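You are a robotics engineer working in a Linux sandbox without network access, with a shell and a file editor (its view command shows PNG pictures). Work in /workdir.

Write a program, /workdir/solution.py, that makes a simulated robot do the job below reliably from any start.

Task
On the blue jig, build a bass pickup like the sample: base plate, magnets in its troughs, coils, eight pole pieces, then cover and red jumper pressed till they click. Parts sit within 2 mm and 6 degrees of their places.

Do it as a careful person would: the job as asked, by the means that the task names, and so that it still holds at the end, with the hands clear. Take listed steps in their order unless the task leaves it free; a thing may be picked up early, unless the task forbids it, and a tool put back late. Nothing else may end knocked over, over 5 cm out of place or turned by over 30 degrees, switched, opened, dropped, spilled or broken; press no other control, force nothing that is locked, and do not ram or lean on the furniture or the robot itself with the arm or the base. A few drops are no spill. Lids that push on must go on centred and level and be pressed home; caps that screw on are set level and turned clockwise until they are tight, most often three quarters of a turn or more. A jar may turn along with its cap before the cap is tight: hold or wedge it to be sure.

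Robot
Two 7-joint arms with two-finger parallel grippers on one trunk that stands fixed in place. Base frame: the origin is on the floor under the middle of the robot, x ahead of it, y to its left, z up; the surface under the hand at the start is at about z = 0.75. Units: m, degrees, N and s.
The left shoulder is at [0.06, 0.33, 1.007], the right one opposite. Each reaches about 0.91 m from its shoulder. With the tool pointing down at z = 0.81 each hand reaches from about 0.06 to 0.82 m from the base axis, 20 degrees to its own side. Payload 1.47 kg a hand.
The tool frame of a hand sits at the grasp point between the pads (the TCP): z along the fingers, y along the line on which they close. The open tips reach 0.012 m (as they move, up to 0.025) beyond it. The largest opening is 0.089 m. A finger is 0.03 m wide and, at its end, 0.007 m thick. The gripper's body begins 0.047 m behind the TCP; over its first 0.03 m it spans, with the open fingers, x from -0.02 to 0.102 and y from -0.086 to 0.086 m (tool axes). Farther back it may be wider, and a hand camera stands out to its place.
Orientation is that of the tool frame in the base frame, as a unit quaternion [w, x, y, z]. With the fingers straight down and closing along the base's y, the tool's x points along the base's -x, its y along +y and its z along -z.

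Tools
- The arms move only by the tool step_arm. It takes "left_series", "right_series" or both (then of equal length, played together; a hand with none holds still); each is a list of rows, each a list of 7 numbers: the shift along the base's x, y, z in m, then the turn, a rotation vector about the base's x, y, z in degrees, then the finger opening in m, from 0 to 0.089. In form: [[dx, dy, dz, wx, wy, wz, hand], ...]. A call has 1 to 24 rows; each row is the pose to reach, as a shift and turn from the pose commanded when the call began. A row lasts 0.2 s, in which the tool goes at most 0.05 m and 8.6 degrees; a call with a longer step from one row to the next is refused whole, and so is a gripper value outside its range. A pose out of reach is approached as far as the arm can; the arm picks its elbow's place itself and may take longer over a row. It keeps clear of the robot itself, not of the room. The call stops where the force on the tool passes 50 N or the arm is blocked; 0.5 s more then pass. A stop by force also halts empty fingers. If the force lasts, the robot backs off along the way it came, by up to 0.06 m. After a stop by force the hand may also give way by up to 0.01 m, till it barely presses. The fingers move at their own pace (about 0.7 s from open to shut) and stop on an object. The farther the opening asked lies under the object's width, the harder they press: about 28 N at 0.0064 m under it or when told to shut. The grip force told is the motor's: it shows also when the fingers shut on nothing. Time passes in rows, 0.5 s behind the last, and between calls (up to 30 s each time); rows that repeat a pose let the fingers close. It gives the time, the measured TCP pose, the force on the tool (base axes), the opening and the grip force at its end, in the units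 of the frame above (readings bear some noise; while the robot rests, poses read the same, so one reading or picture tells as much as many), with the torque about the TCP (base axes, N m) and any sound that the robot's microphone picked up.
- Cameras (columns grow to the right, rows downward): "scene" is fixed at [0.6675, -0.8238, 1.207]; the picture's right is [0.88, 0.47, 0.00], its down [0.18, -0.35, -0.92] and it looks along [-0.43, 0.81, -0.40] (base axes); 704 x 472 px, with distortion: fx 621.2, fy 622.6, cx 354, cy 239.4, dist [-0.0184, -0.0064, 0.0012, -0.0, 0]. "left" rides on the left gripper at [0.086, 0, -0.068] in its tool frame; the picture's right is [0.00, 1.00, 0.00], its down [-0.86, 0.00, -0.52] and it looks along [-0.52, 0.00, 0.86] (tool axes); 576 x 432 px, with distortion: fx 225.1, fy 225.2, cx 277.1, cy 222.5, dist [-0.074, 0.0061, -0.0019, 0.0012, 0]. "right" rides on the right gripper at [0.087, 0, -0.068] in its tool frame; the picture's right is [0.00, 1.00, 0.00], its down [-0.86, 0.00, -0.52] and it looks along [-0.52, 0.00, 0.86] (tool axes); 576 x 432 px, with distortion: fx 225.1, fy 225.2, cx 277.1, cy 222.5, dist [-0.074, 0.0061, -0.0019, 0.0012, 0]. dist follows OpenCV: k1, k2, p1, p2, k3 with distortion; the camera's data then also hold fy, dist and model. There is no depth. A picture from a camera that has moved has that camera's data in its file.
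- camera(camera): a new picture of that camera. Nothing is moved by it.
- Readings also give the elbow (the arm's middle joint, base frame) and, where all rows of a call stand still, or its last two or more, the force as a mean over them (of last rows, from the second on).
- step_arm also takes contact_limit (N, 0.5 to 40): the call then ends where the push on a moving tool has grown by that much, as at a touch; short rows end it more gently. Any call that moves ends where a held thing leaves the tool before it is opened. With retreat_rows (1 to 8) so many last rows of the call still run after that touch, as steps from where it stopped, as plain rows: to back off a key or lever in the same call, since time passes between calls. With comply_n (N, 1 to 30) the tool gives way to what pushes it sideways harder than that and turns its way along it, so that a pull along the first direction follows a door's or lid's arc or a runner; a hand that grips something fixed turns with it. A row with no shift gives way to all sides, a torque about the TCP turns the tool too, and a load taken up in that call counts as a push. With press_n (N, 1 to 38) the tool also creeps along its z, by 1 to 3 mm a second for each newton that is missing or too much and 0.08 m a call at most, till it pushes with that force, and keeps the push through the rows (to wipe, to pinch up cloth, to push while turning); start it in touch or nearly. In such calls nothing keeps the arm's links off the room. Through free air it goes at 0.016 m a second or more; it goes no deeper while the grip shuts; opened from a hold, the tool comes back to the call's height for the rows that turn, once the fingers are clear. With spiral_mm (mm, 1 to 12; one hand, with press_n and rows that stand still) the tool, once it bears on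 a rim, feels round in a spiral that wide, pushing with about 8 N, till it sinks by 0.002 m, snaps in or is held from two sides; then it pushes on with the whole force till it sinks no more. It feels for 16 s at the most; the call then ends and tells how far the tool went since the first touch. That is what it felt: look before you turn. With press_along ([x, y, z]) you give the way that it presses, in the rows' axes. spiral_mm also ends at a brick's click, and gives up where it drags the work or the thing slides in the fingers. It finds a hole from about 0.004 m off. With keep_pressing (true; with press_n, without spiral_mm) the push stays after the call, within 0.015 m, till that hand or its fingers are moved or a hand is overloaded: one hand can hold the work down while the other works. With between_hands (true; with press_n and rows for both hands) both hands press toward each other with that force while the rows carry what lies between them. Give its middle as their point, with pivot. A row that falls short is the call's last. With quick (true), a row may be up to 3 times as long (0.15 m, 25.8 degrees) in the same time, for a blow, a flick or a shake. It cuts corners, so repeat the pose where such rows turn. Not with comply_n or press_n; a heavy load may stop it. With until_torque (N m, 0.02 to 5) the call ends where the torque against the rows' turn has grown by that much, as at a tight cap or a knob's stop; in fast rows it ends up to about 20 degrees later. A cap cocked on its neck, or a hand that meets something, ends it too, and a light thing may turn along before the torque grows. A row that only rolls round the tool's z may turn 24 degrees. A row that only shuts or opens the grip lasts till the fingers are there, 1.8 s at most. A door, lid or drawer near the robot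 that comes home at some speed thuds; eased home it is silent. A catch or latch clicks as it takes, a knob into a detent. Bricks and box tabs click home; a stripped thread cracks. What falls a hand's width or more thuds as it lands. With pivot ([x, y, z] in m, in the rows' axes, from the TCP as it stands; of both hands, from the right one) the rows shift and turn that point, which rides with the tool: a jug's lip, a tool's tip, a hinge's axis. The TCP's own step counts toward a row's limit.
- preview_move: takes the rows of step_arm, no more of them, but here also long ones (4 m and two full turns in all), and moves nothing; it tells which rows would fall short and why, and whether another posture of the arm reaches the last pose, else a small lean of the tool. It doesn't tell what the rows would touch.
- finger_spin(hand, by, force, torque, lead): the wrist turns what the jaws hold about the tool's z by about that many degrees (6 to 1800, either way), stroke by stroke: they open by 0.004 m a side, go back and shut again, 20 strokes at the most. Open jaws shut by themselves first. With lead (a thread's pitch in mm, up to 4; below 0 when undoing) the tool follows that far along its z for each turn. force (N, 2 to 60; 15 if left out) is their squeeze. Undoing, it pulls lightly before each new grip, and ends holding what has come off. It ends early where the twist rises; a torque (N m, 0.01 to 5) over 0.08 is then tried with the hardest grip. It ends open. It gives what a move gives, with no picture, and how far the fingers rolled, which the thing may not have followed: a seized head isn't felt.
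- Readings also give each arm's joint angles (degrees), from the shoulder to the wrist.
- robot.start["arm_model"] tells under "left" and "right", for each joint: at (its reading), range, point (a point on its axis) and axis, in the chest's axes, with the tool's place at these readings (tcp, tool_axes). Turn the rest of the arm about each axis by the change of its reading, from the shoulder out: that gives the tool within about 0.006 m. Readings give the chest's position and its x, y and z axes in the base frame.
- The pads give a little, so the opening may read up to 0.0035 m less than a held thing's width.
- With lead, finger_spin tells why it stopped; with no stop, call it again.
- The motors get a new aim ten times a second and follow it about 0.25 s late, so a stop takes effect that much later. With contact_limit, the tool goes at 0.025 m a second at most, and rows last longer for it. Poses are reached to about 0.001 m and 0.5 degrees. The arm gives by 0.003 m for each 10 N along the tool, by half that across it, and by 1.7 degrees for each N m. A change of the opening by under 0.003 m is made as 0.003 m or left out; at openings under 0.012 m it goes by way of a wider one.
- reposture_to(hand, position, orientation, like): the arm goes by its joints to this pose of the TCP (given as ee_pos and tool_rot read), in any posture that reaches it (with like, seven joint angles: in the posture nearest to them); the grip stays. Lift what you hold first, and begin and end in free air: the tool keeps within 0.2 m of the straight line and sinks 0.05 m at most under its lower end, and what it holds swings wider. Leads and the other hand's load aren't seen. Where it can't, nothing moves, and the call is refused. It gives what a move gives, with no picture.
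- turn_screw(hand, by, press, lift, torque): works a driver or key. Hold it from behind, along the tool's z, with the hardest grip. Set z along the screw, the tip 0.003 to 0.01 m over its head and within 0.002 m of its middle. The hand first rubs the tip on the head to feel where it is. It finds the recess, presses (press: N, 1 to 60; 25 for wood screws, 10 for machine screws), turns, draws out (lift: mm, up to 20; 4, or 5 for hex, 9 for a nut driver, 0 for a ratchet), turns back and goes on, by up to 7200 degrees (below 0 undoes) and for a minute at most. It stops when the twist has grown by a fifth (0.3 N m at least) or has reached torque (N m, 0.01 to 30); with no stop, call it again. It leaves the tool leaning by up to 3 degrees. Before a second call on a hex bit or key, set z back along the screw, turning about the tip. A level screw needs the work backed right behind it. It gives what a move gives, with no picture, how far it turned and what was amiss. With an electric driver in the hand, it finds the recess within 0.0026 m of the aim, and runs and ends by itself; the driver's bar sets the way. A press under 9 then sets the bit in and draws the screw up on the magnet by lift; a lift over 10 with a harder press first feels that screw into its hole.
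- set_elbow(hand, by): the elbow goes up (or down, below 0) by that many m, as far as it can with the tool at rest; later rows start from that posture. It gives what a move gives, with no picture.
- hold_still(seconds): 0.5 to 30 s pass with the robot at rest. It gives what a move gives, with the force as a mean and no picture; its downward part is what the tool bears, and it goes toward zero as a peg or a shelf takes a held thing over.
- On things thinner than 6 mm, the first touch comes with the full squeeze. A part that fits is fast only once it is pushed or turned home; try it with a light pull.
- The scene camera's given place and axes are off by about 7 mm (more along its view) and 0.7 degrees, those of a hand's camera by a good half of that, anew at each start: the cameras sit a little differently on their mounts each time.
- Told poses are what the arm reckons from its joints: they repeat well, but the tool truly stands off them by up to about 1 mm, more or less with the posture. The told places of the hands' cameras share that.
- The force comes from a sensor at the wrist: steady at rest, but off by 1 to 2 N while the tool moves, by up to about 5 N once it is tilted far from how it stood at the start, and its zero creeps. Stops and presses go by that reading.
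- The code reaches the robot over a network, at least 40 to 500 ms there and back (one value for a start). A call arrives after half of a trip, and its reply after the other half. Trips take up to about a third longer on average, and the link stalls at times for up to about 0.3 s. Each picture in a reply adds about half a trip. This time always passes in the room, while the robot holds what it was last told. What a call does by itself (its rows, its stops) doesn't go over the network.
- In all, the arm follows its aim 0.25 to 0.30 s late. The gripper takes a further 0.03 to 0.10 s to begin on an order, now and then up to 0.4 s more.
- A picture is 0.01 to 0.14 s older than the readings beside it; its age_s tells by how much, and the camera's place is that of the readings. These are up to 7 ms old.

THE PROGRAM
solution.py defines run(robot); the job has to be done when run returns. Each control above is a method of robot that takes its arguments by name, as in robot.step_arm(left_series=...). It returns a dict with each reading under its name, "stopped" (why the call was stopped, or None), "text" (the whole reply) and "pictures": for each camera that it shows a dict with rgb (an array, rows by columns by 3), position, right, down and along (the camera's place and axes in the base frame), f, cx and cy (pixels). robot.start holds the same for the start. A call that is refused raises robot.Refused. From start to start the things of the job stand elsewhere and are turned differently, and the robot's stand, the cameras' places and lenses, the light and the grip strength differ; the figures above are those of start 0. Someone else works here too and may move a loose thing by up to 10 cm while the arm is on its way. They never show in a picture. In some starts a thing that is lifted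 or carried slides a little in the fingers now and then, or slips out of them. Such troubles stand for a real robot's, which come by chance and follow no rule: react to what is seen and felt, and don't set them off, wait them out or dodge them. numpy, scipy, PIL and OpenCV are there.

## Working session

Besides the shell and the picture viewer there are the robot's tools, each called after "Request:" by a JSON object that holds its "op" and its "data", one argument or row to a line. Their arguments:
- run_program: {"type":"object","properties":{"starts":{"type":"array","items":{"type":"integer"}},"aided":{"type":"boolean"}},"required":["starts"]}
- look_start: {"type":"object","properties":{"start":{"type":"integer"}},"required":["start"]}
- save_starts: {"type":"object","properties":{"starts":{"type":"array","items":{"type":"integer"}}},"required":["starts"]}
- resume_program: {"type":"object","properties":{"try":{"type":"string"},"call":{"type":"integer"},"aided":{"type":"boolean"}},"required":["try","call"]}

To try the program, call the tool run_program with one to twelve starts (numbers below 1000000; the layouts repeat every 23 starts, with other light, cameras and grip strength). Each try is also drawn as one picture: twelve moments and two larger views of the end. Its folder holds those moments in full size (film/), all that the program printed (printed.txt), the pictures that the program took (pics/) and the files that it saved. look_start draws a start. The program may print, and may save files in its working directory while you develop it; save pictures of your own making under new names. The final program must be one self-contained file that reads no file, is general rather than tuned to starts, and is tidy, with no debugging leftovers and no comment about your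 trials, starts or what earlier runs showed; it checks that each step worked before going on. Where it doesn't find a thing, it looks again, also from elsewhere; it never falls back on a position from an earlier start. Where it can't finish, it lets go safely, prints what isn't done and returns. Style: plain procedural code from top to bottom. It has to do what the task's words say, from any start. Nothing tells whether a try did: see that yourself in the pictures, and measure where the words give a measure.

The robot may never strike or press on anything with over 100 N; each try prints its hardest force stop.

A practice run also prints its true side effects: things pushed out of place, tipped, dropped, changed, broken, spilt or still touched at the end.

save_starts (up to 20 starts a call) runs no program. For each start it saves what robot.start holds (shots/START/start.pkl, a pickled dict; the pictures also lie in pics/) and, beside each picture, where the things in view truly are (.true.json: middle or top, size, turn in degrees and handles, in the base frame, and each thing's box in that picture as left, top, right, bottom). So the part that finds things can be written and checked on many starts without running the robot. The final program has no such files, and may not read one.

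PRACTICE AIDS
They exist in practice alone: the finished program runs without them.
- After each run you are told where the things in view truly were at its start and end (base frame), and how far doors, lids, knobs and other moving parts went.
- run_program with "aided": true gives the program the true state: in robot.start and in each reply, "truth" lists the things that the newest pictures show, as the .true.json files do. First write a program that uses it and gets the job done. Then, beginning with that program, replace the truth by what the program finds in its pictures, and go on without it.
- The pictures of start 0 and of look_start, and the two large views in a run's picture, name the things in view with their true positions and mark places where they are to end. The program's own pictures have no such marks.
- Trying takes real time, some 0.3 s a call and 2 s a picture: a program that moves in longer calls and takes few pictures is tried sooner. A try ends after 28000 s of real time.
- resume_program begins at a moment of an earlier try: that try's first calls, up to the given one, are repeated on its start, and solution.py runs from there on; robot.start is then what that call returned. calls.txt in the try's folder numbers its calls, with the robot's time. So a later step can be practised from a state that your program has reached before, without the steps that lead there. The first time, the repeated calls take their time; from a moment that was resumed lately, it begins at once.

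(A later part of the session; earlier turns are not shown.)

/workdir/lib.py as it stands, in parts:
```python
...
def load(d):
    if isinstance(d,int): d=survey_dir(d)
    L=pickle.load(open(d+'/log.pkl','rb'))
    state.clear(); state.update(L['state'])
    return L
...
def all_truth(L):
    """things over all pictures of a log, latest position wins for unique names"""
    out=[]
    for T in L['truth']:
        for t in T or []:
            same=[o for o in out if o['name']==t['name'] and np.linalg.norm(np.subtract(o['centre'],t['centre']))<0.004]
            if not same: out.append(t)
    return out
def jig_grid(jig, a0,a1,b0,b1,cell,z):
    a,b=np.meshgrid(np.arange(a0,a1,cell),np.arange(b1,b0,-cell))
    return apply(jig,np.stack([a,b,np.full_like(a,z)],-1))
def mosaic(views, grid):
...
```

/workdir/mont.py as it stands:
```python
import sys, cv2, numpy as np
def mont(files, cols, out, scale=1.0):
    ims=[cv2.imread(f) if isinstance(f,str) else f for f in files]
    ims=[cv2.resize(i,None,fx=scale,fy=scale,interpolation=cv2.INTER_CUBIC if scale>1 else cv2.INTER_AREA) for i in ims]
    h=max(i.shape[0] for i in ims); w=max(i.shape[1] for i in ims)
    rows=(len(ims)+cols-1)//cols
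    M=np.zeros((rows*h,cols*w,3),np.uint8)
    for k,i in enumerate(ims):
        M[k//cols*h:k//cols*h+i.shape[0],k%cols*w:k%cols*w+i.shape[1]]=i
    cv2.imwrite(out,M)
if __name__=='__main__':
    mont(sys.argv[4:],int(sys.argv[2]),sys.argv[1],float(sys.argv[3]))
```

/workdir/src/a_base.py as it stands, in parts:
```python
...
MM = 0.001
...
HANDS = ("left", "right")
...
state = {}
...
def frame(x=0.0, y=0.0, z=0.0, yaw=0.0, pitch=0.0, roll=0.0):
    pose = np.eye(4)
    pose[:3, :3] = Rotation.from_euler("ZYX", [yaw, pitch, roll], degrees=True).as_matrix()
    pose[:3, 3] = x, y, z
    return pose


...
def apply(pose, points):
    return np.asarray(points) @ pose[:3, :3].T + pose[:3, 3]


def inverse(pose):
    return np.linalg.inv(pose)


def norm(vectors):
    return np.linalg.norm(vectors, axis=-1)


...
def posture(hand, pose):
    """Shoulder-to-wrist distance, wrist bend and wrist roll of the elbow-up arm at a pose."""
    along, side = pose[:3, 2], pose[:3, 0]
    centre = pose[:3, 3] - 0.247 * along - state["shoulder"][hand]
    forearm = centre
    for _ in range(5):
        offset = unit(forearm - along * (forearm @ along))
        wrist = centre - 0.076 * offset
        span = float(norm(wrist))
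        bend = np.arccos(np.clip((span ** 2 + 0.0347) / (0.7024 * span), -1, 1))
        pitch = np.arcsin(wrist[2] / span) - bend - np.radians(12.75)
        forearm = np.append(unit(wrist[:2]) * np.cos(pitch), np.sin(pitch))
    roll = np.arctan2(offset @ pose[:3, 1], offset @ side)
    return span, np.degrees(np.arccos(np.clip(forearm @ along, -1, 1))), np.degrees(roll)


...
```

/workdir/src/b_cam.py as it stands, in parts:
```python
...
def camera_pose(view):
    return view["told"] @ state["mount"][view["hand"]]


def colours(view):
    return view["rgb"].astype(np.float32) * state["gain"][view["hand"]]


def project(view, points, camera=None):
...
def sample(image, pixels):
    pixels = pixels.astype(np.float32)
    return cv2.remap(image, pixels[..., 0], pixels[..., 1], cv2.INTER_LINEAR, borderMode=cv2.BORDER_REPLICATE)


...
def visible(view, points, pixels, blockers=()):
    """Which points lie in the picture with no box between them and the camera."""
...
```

View /workdir/v/a.png

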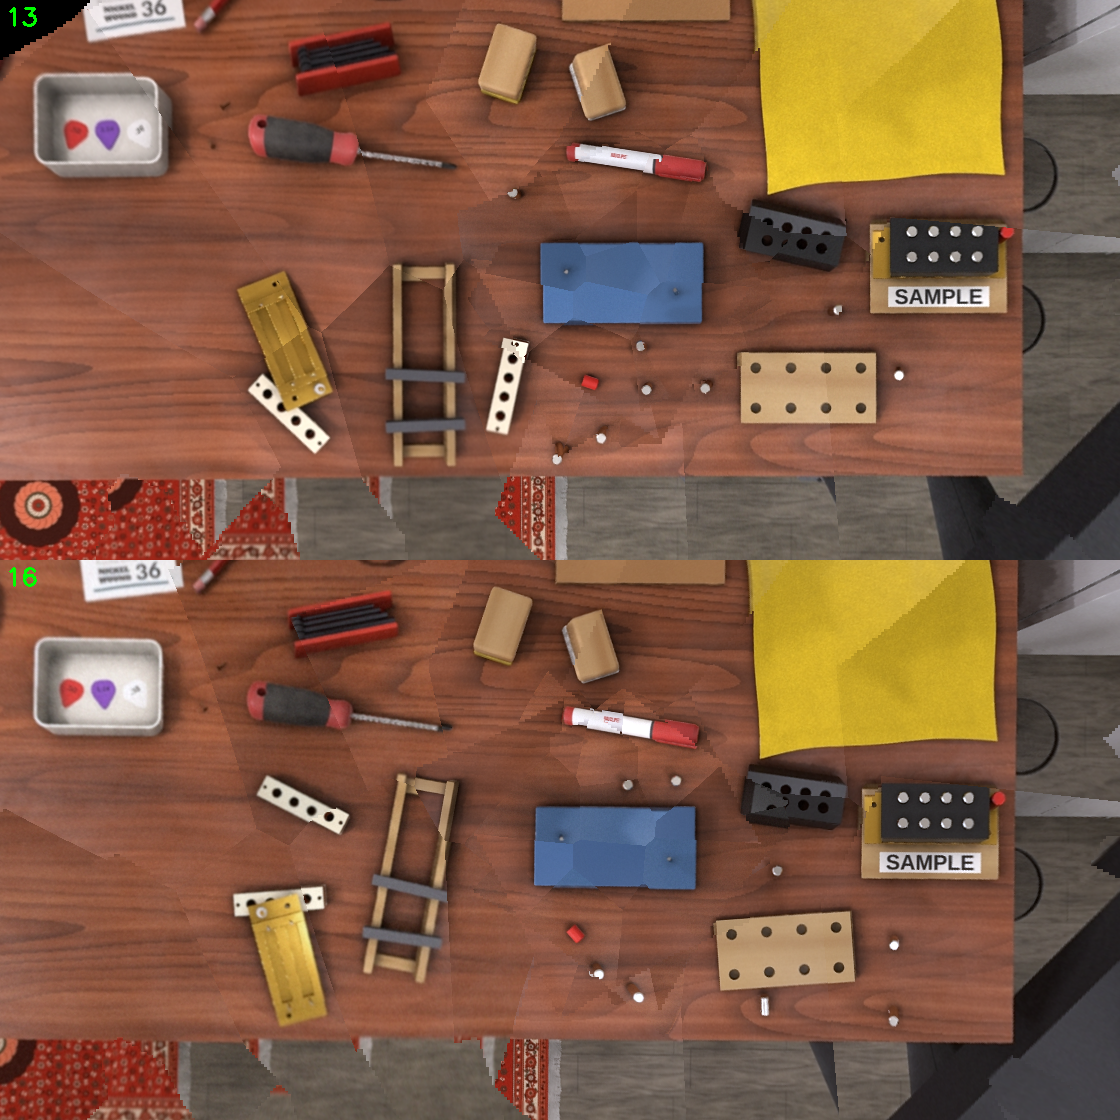

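```bash
cd /workdir && cat > t_mos.py <<'EOF'
from lib import *
ims=[]
for k in map(int,sys.argv[2:]):
    L=load(k)
    g=jig_grid(state['jig0'],-0.52,0.46,-0.21,0.16,0.0013,0.008)
    img,best=mosaic(L['views'][2:],g)
    img=np.clip(img,0,255).astype(np.uint8)[...,::-1].copy()
    cv2.putText(img,str(k),(5,25),0,0.8,(0,255,0),2)
    for h in HANDS:
        s=apply(inverse(state['jig0']),state['shoulder'][h])
        cv2.circle(img,(int((s[0]+0.52)/0.0013),int((0.16-s[1])/0.0013)),int(0.72/0.0013),(0,255,0) if h=='left' else (255,255,0),1)
    ims.append(img)
mont(ims,2,sys.argv[1],1)
EOF
python3 t_mos.py v/a.png 0 1 2 3 4 5 6 7 8 9 10 11; python3 t_mos.py v/b.png 12 13 14 15 16 17 18 19 20 21 22
```

```text
(no output)
```

View /workdir/v/a.png

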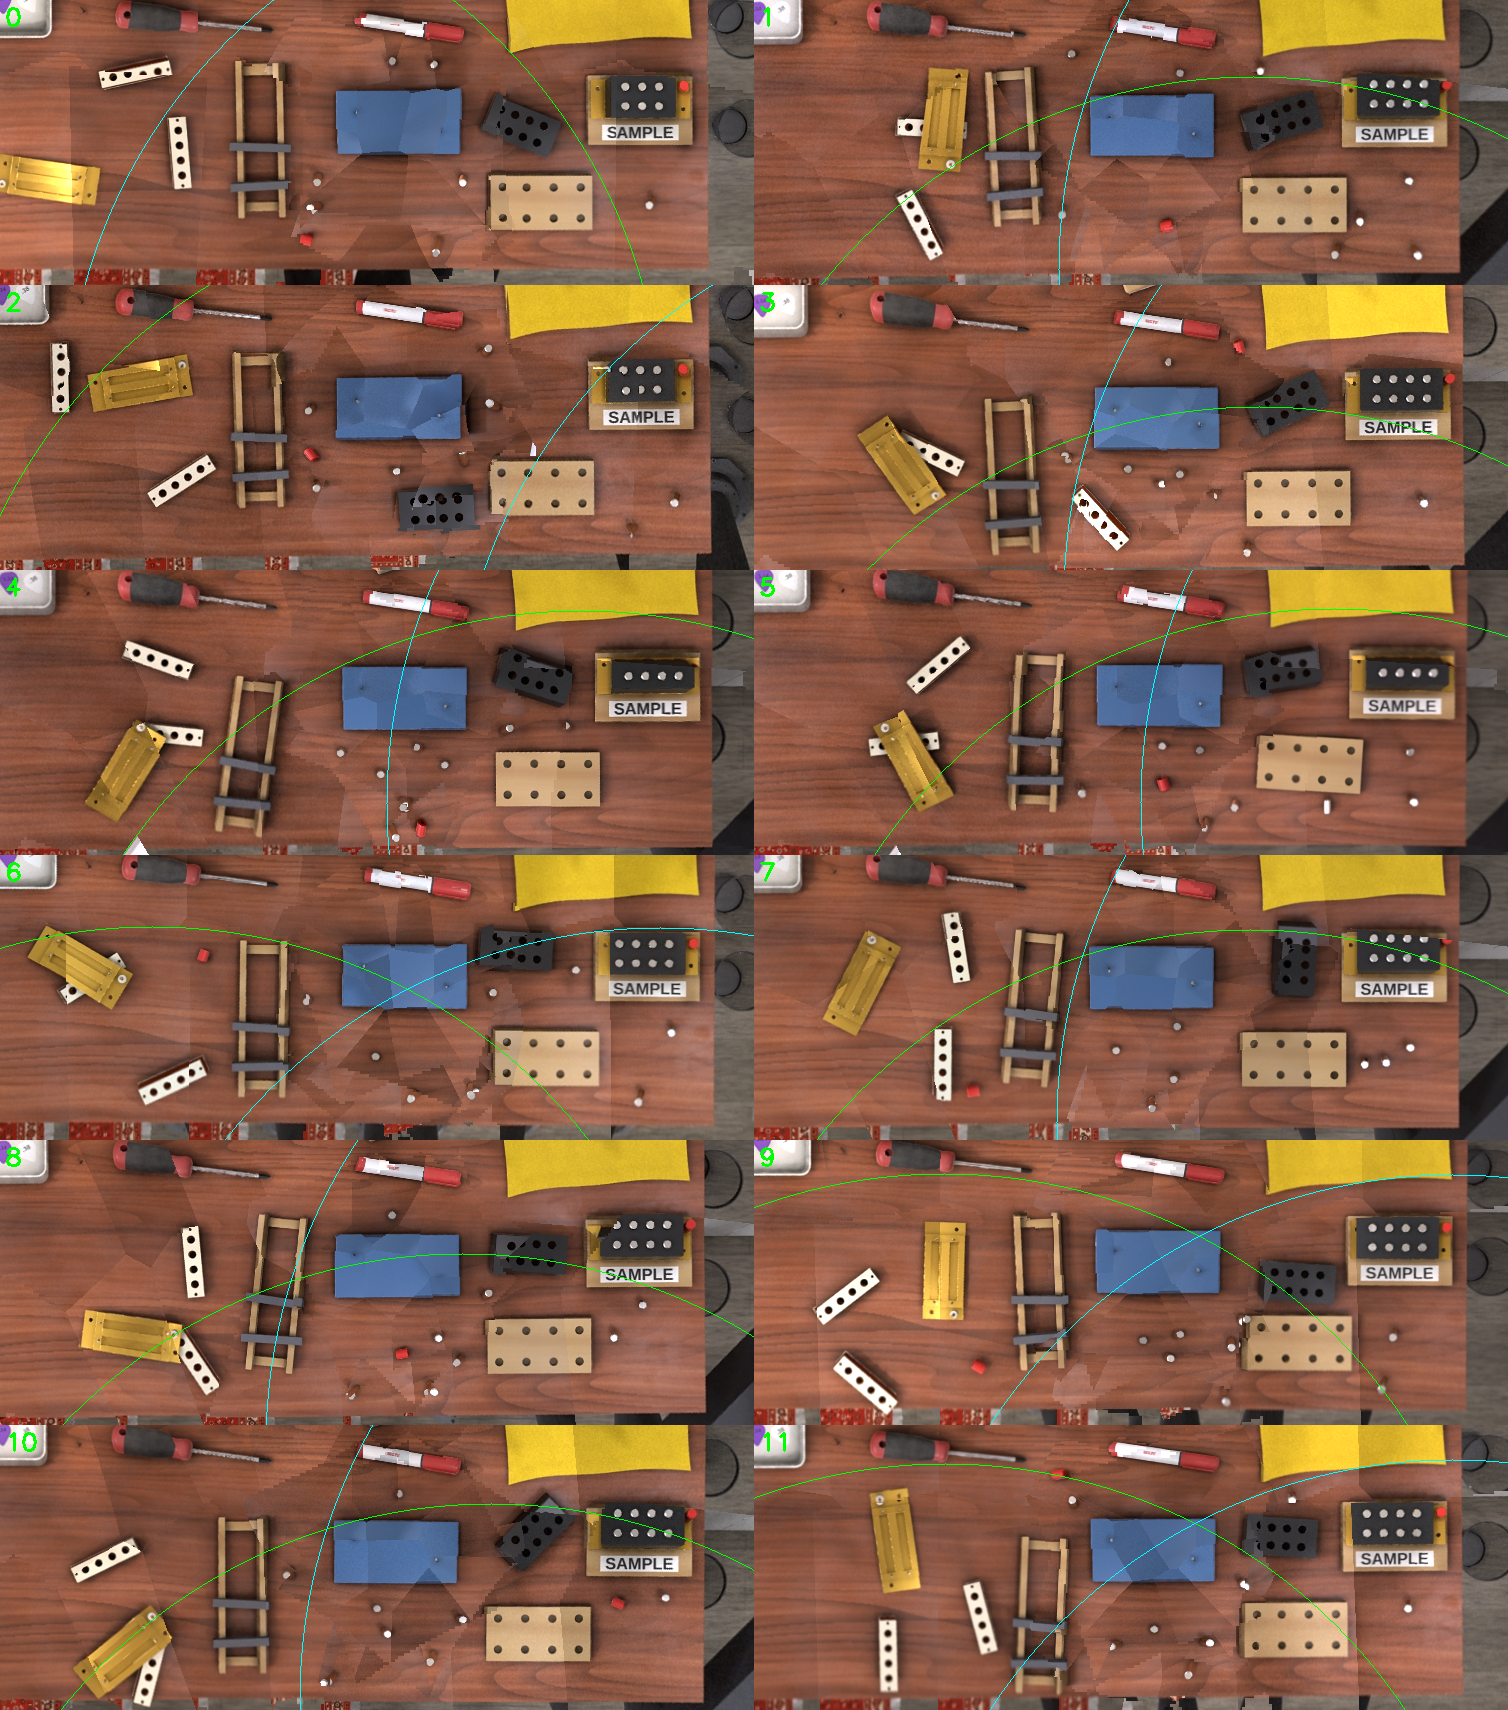

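View /workdir/v/b.png

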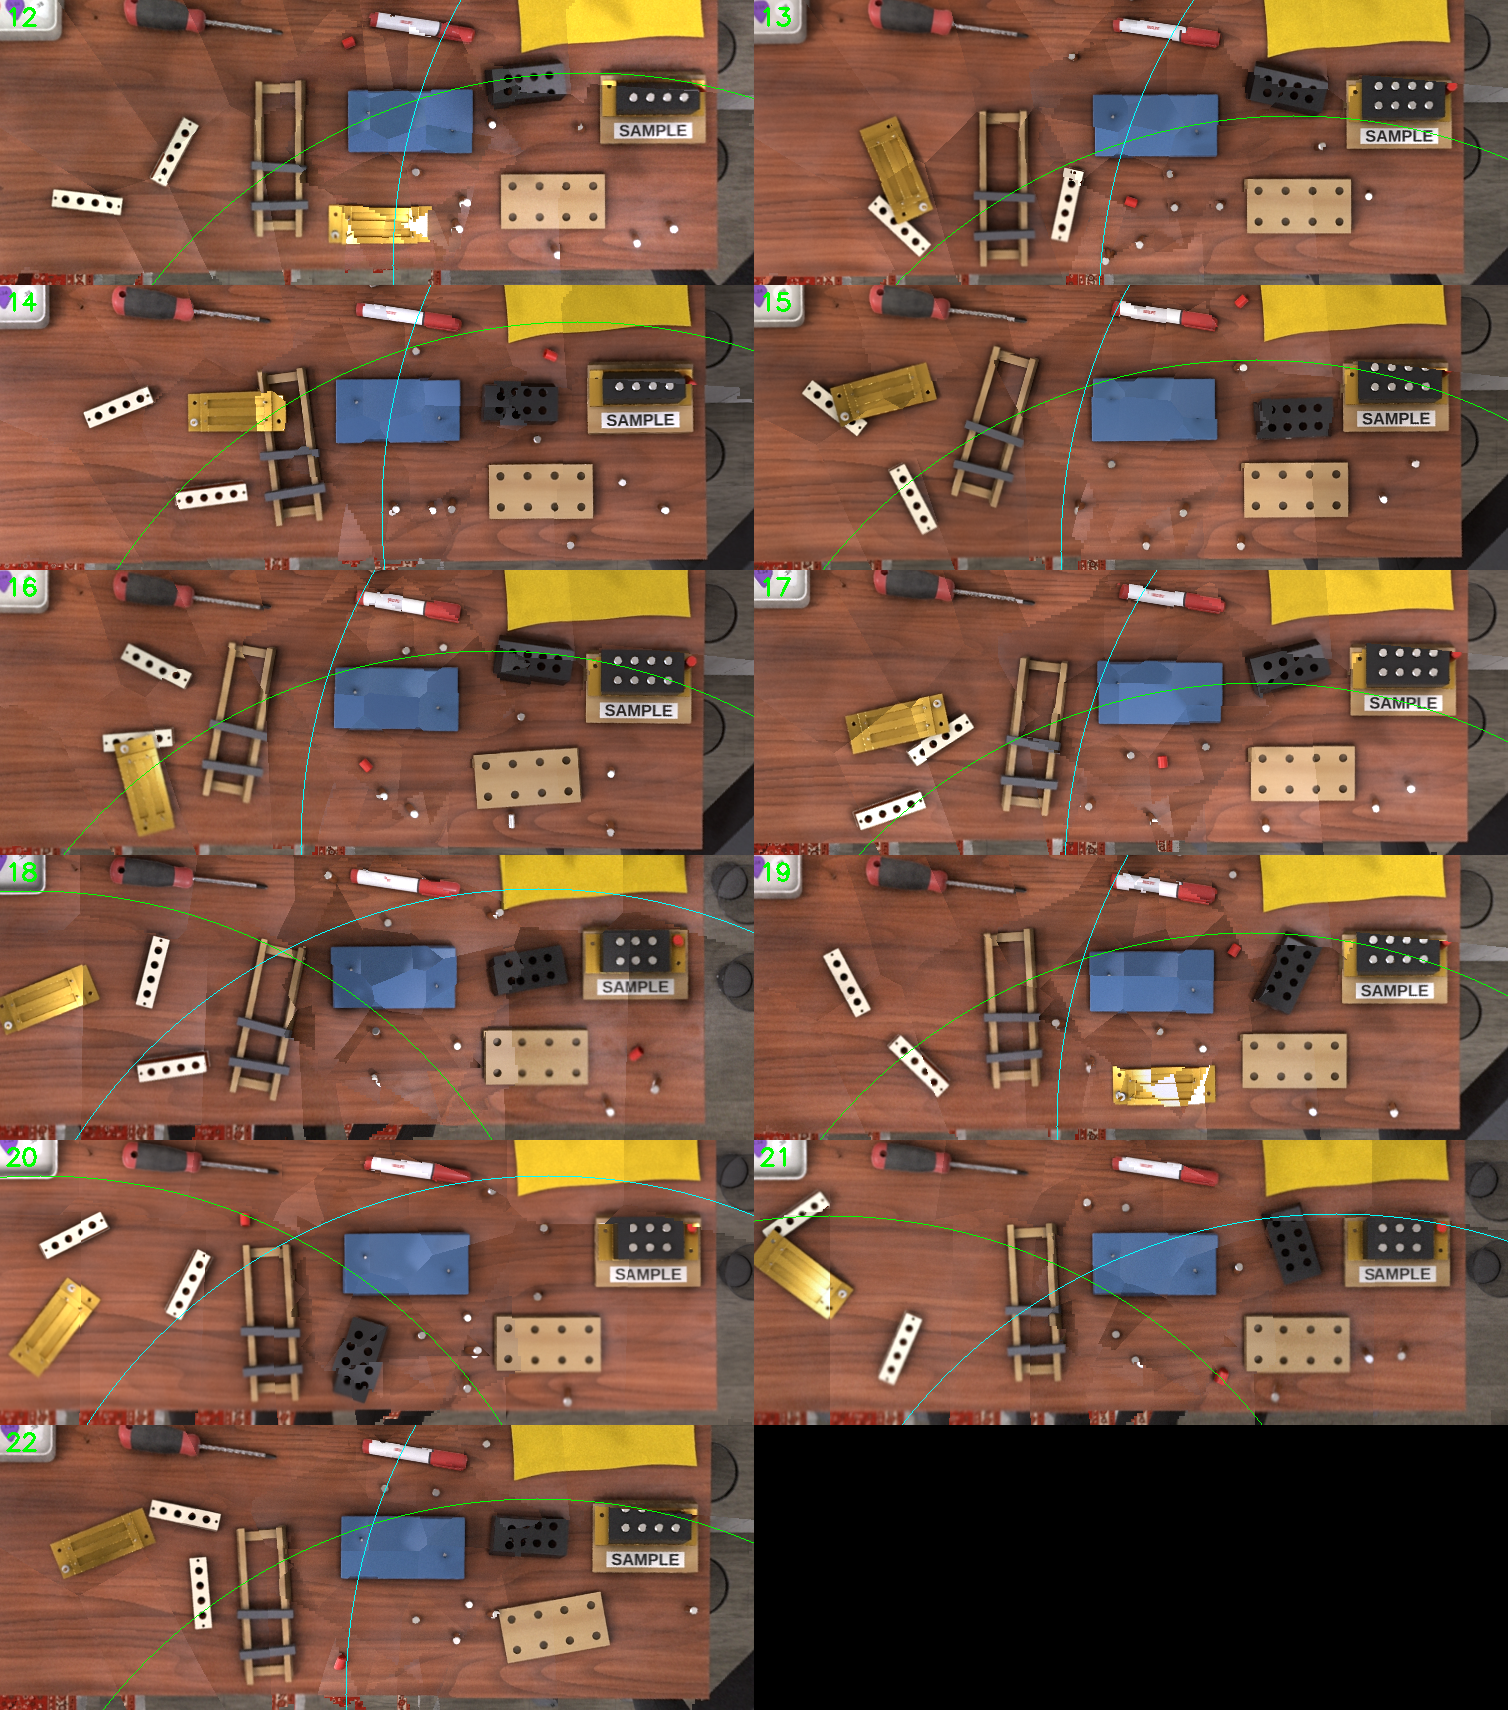

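```bash
cd /workdir && cat > t_col.py <<'EOF'
from lib import *
pts={'base plate':[(x,y,3) for x in (-60,-30,0,30) for y in (-20,-10,0,10,20)],
 'magnet bar':[(x,0,5) for x in range(-30,31,10)],
 'wound coil':[(x,y,13) for x in (-19,0,19) for y in (-6,0,6)],
 'pole piece':[(0,0,18)],'pickup cover':[(x,y,18) for x in (-40,-19,0,19,40) for y in (-18,0,18)],'red jumper':[(0,0,9)],
 'pole rack':[(x,0,9) for x in (-50,0,50)]}
S={k:[] for k in list(pts)+['wood','hole']}
names=set()
for k in range(23):
    L=load(k)
    for v,T in list(zip(L['views'],L['truth']))[2:]:
        img=colours(v)
        for t in T or []:
            names.add(t['name'])
            if t['name'] in pts and (t['tilt']<3 or t['name']=='red jumper'):
                P=frame(*t['centre'][:2],t['foot_top_z'][0],t['yaw'])
                if norm(P[:2,3]-camera_pose(v)[:2,3])>0.22: continue
                p=apply(P,np.array(pts[t['name']])*MM); px=project(v,p); ok=visible(v,p,px)
                S[t['name']]+=list(sample(img,px[None])[0][ok])
                if t['name']=='wound coil':
                    p=apply(P,np.array([(x,0,13) for x in (-28.5,-9.5,9.5,28.5)])*MM); px=project(v,p); ok=visible(v,p,px)
                    S['hole']+=list(sample(img,px[None])[0][ok])
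        p=apply(state['jig0'],[[x,y,0] for x in np.linspace(-0.08,0.08,9) for y in (-0.06,0.06)]+[[x,0.085,0] for x in np.linspace(-0.45,-0.1,10)]); px=project(v,p); ok=visible(v,p,px)&(norm(p[:,:2]-camera_pose(v)[:2,3])<0.25)
        S['wood']+=list(sample(img,px[None])[0][ok])
print(names)
for k,s in S.items():
    s=np.array(s)+8
    f=np.stack([np.log(s[:,0]/s[:,1]),np.log(s[:,1]/s[:,2]),s.mean(1)-8],1)
    print(k,len(s)); 
    for j,n in enumerate(('rg','gb','br')): print('   ',n,np.percentile(f[:,j],[2,10,50,90,98]).round(2))
EOF
python3 t_col.py
```

```text
{'guitar pick', 'felt polishing block', 'base plate', 'pick tray', 'pickup cover', 'marker pen', 'parts rest', 'cross screwdriver', 'microfibre cloth', 'pole piece', 'mounted sample', 'rusty stripped screw', 'wound coil', 'magnet bar', 'blue jig', 'pole rack', 'red jumper'}
base plate 969
    rg [-0.03  0.01  0.24  0.28  0.3 ]
    gb [-0.07  0.31  0.79  0.85  0.9 ]
    br [ 97.09 111.34 149.51 252.89 308.02]
magnet bar 1910
    rg [-0.02 -0.    0.01  0.03  0.05]
    gb [-0.11 -0.1  -0.07 -0.05 -0.04]
    br [ 90.04  97.29 107.62 121.15 132.04]
wound coil 1643
    rg [-0.01  0.03  0.06  0.11  0.27]
    gb [0.03 0.05 0.08 0.21 0.84]
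    br [108.57 174.1  238.52 267.45 281.25]
pole piece 1519
    rg [-0.04  0.    0.04  0.06  0.07]
    gb [-0.12 -0.06  0.01  0.03  0.05]
    br [151.55 167.26 204.81 296.64 336.46]
pickup cover 3090
    rg [-0.01  0.    0.02  0.05  0.06]
    gb [-0.08 -0.07 -0.04 -0.01  0.  ]
    br [ 44.25  48.54  62.74  87.91 106.28]
red jumper 179
    rg [0.82 0.91 1.09 1.21 1.25]
    gb [-0.02 -0.01  0.04  0.09  0.12]
    br [ 85.85  97.84 113.97 138.03 153.2 ]
pole rack 69
    rg [0.17 0.18 0.2  0.22 0.23]
    gb [0.22 0.24 0.27 0.3  0.31]
    br [140.06 147.4  162.95 180.88 189.63]
wood 8205
    rg [0.06 0.37 0.44 0.49 0.52]
    gb [-0.13  0.13  0.21  0.28  0.32]
    br [ 63.97  74.48  91.38 109.07 122.88]
hole 731
    rg [0.1  0.23 0.82 1.13 1.26]
    gb [0.02 0.15 0.62 0.9  1.11]
    br [  3.62   7.66  20.84  54.3  180.63]
```

```bash
cd /workdir && cat >> lib.py <<'EOF'
def crop(v, point, half=24, scale=4, draw=None):
    px=project(v,np.array([point]))[0]
    M=np.array([[scale,0,scale*(half-px[0])],[0,scale,scale*(half-px[1])]],float)
    im=cv2.warpAffine(np.clip(colours(v),0,255).astype(np.uint8)[...,::-1],M,(2*half*scale,2*half*scale),flags=cv2.INTER_CUBIC)
    for pts,col in draw or []:
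        for q in pts:
            q=M@np.r_[q,1]; cv2.circle(im,(int(round(q[0])),int(round(q[1]))),1,col,-1)
    return im
def near_views(views,point,n):
    p=np.array([point]); c=[(norm(camera_pose(v)[:3,3]-p[0]),i) for i,v in enumerate(views) if visible(v,p,project(v,p))[0]]
    return [views[i] for d,i in sorted(c)[:n]]
EOF
python3 -c "
from lib import *
ims=[]
for k,name in ((5,'pole piece'),(16,'pole piece'),(16,'red jumper'),(1,'red jumper'),(17,'red jumper')):
    L=load(k)
    t=[t for t in all_truth(L) if t['name']==name and t['tilt']>45][0]
    for v in near_views(L['views'],t['centre'],8): ims.append(crop(v,t['centre'],20,4))
mont(ims,8,'v/a.png')
"
```

```text
(no output)
```

View /workdir/v/a.png

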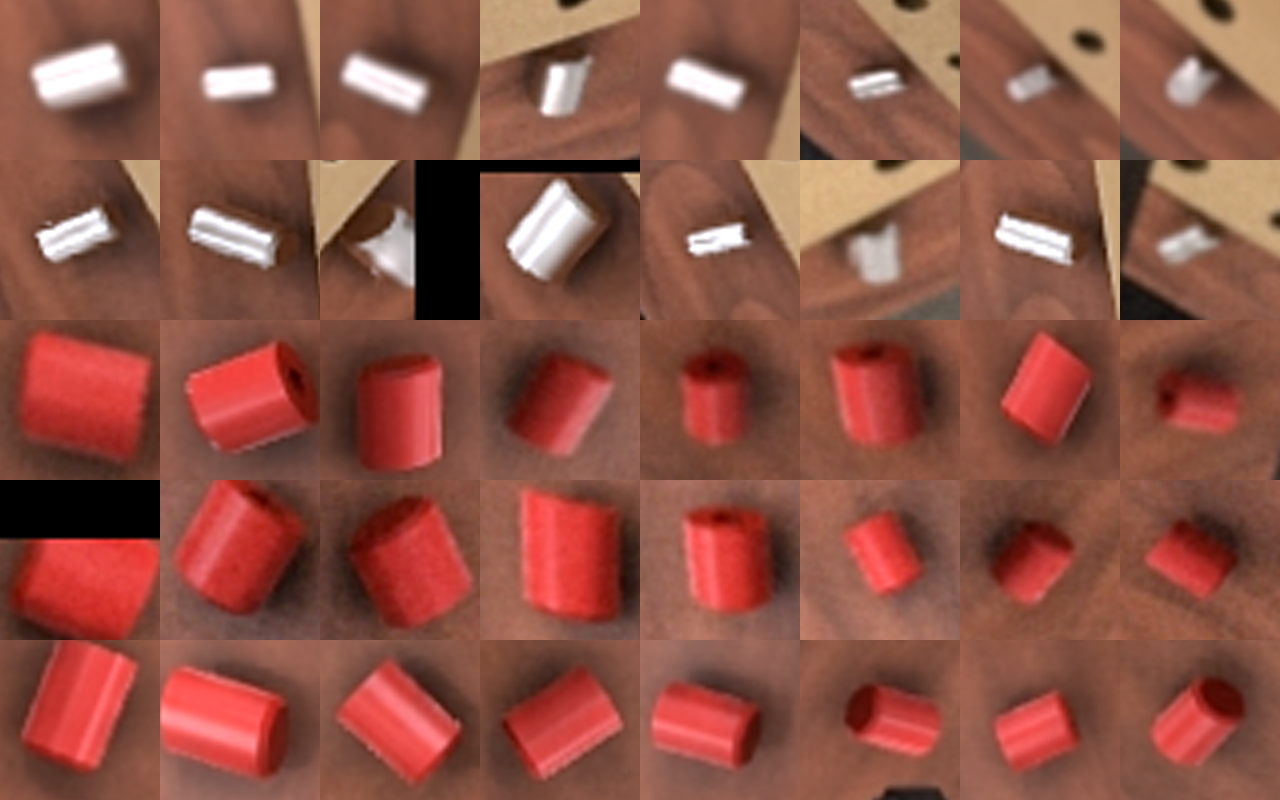

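```bash
cd /workdir && python3 -c "
import pickle,cv2,numpy as np
from mont import mont
S=pickle.load(open('runs/006_start0/shots.pkl','rb'))
print(type(S), len(S)); s=S[55] if isinstance(S,list) else None
print(s.keys() if hasattr(s,'keys') else [type(x) for x in s])
"; sed -n 1,25p show.py
```

```text
<class 'list'> 63
dict_keys(['tag', 'hand', 'pic', 'pos', 'rot', 'gap', 'truth'])
import sys,pickle,cv2,numpy as np
from mont import mont
S=pickle.load(open(sys.argv[1]+'/shots.pkl','rb'))
idx=[int(x) for x in sys.argv[4:]]
ims=[]
for i in idx:
    im=np.ascontiguousarray(S[i]['pic']['rgb'][:,:,::-1]); cv2.putText(im,f"{i} {S[i]['tag']}",(5,15),0,0.45,(0,255,255),1); ims.append(im)
mont(ims,int(sys.argv[2]),'v/a.png',float(sys.argv[3]))
```

```bash
cd /workdir && python3 show.py runs/006_start0 3 0.9 55 57 60 21 23 29
```

```text
(no output)
```

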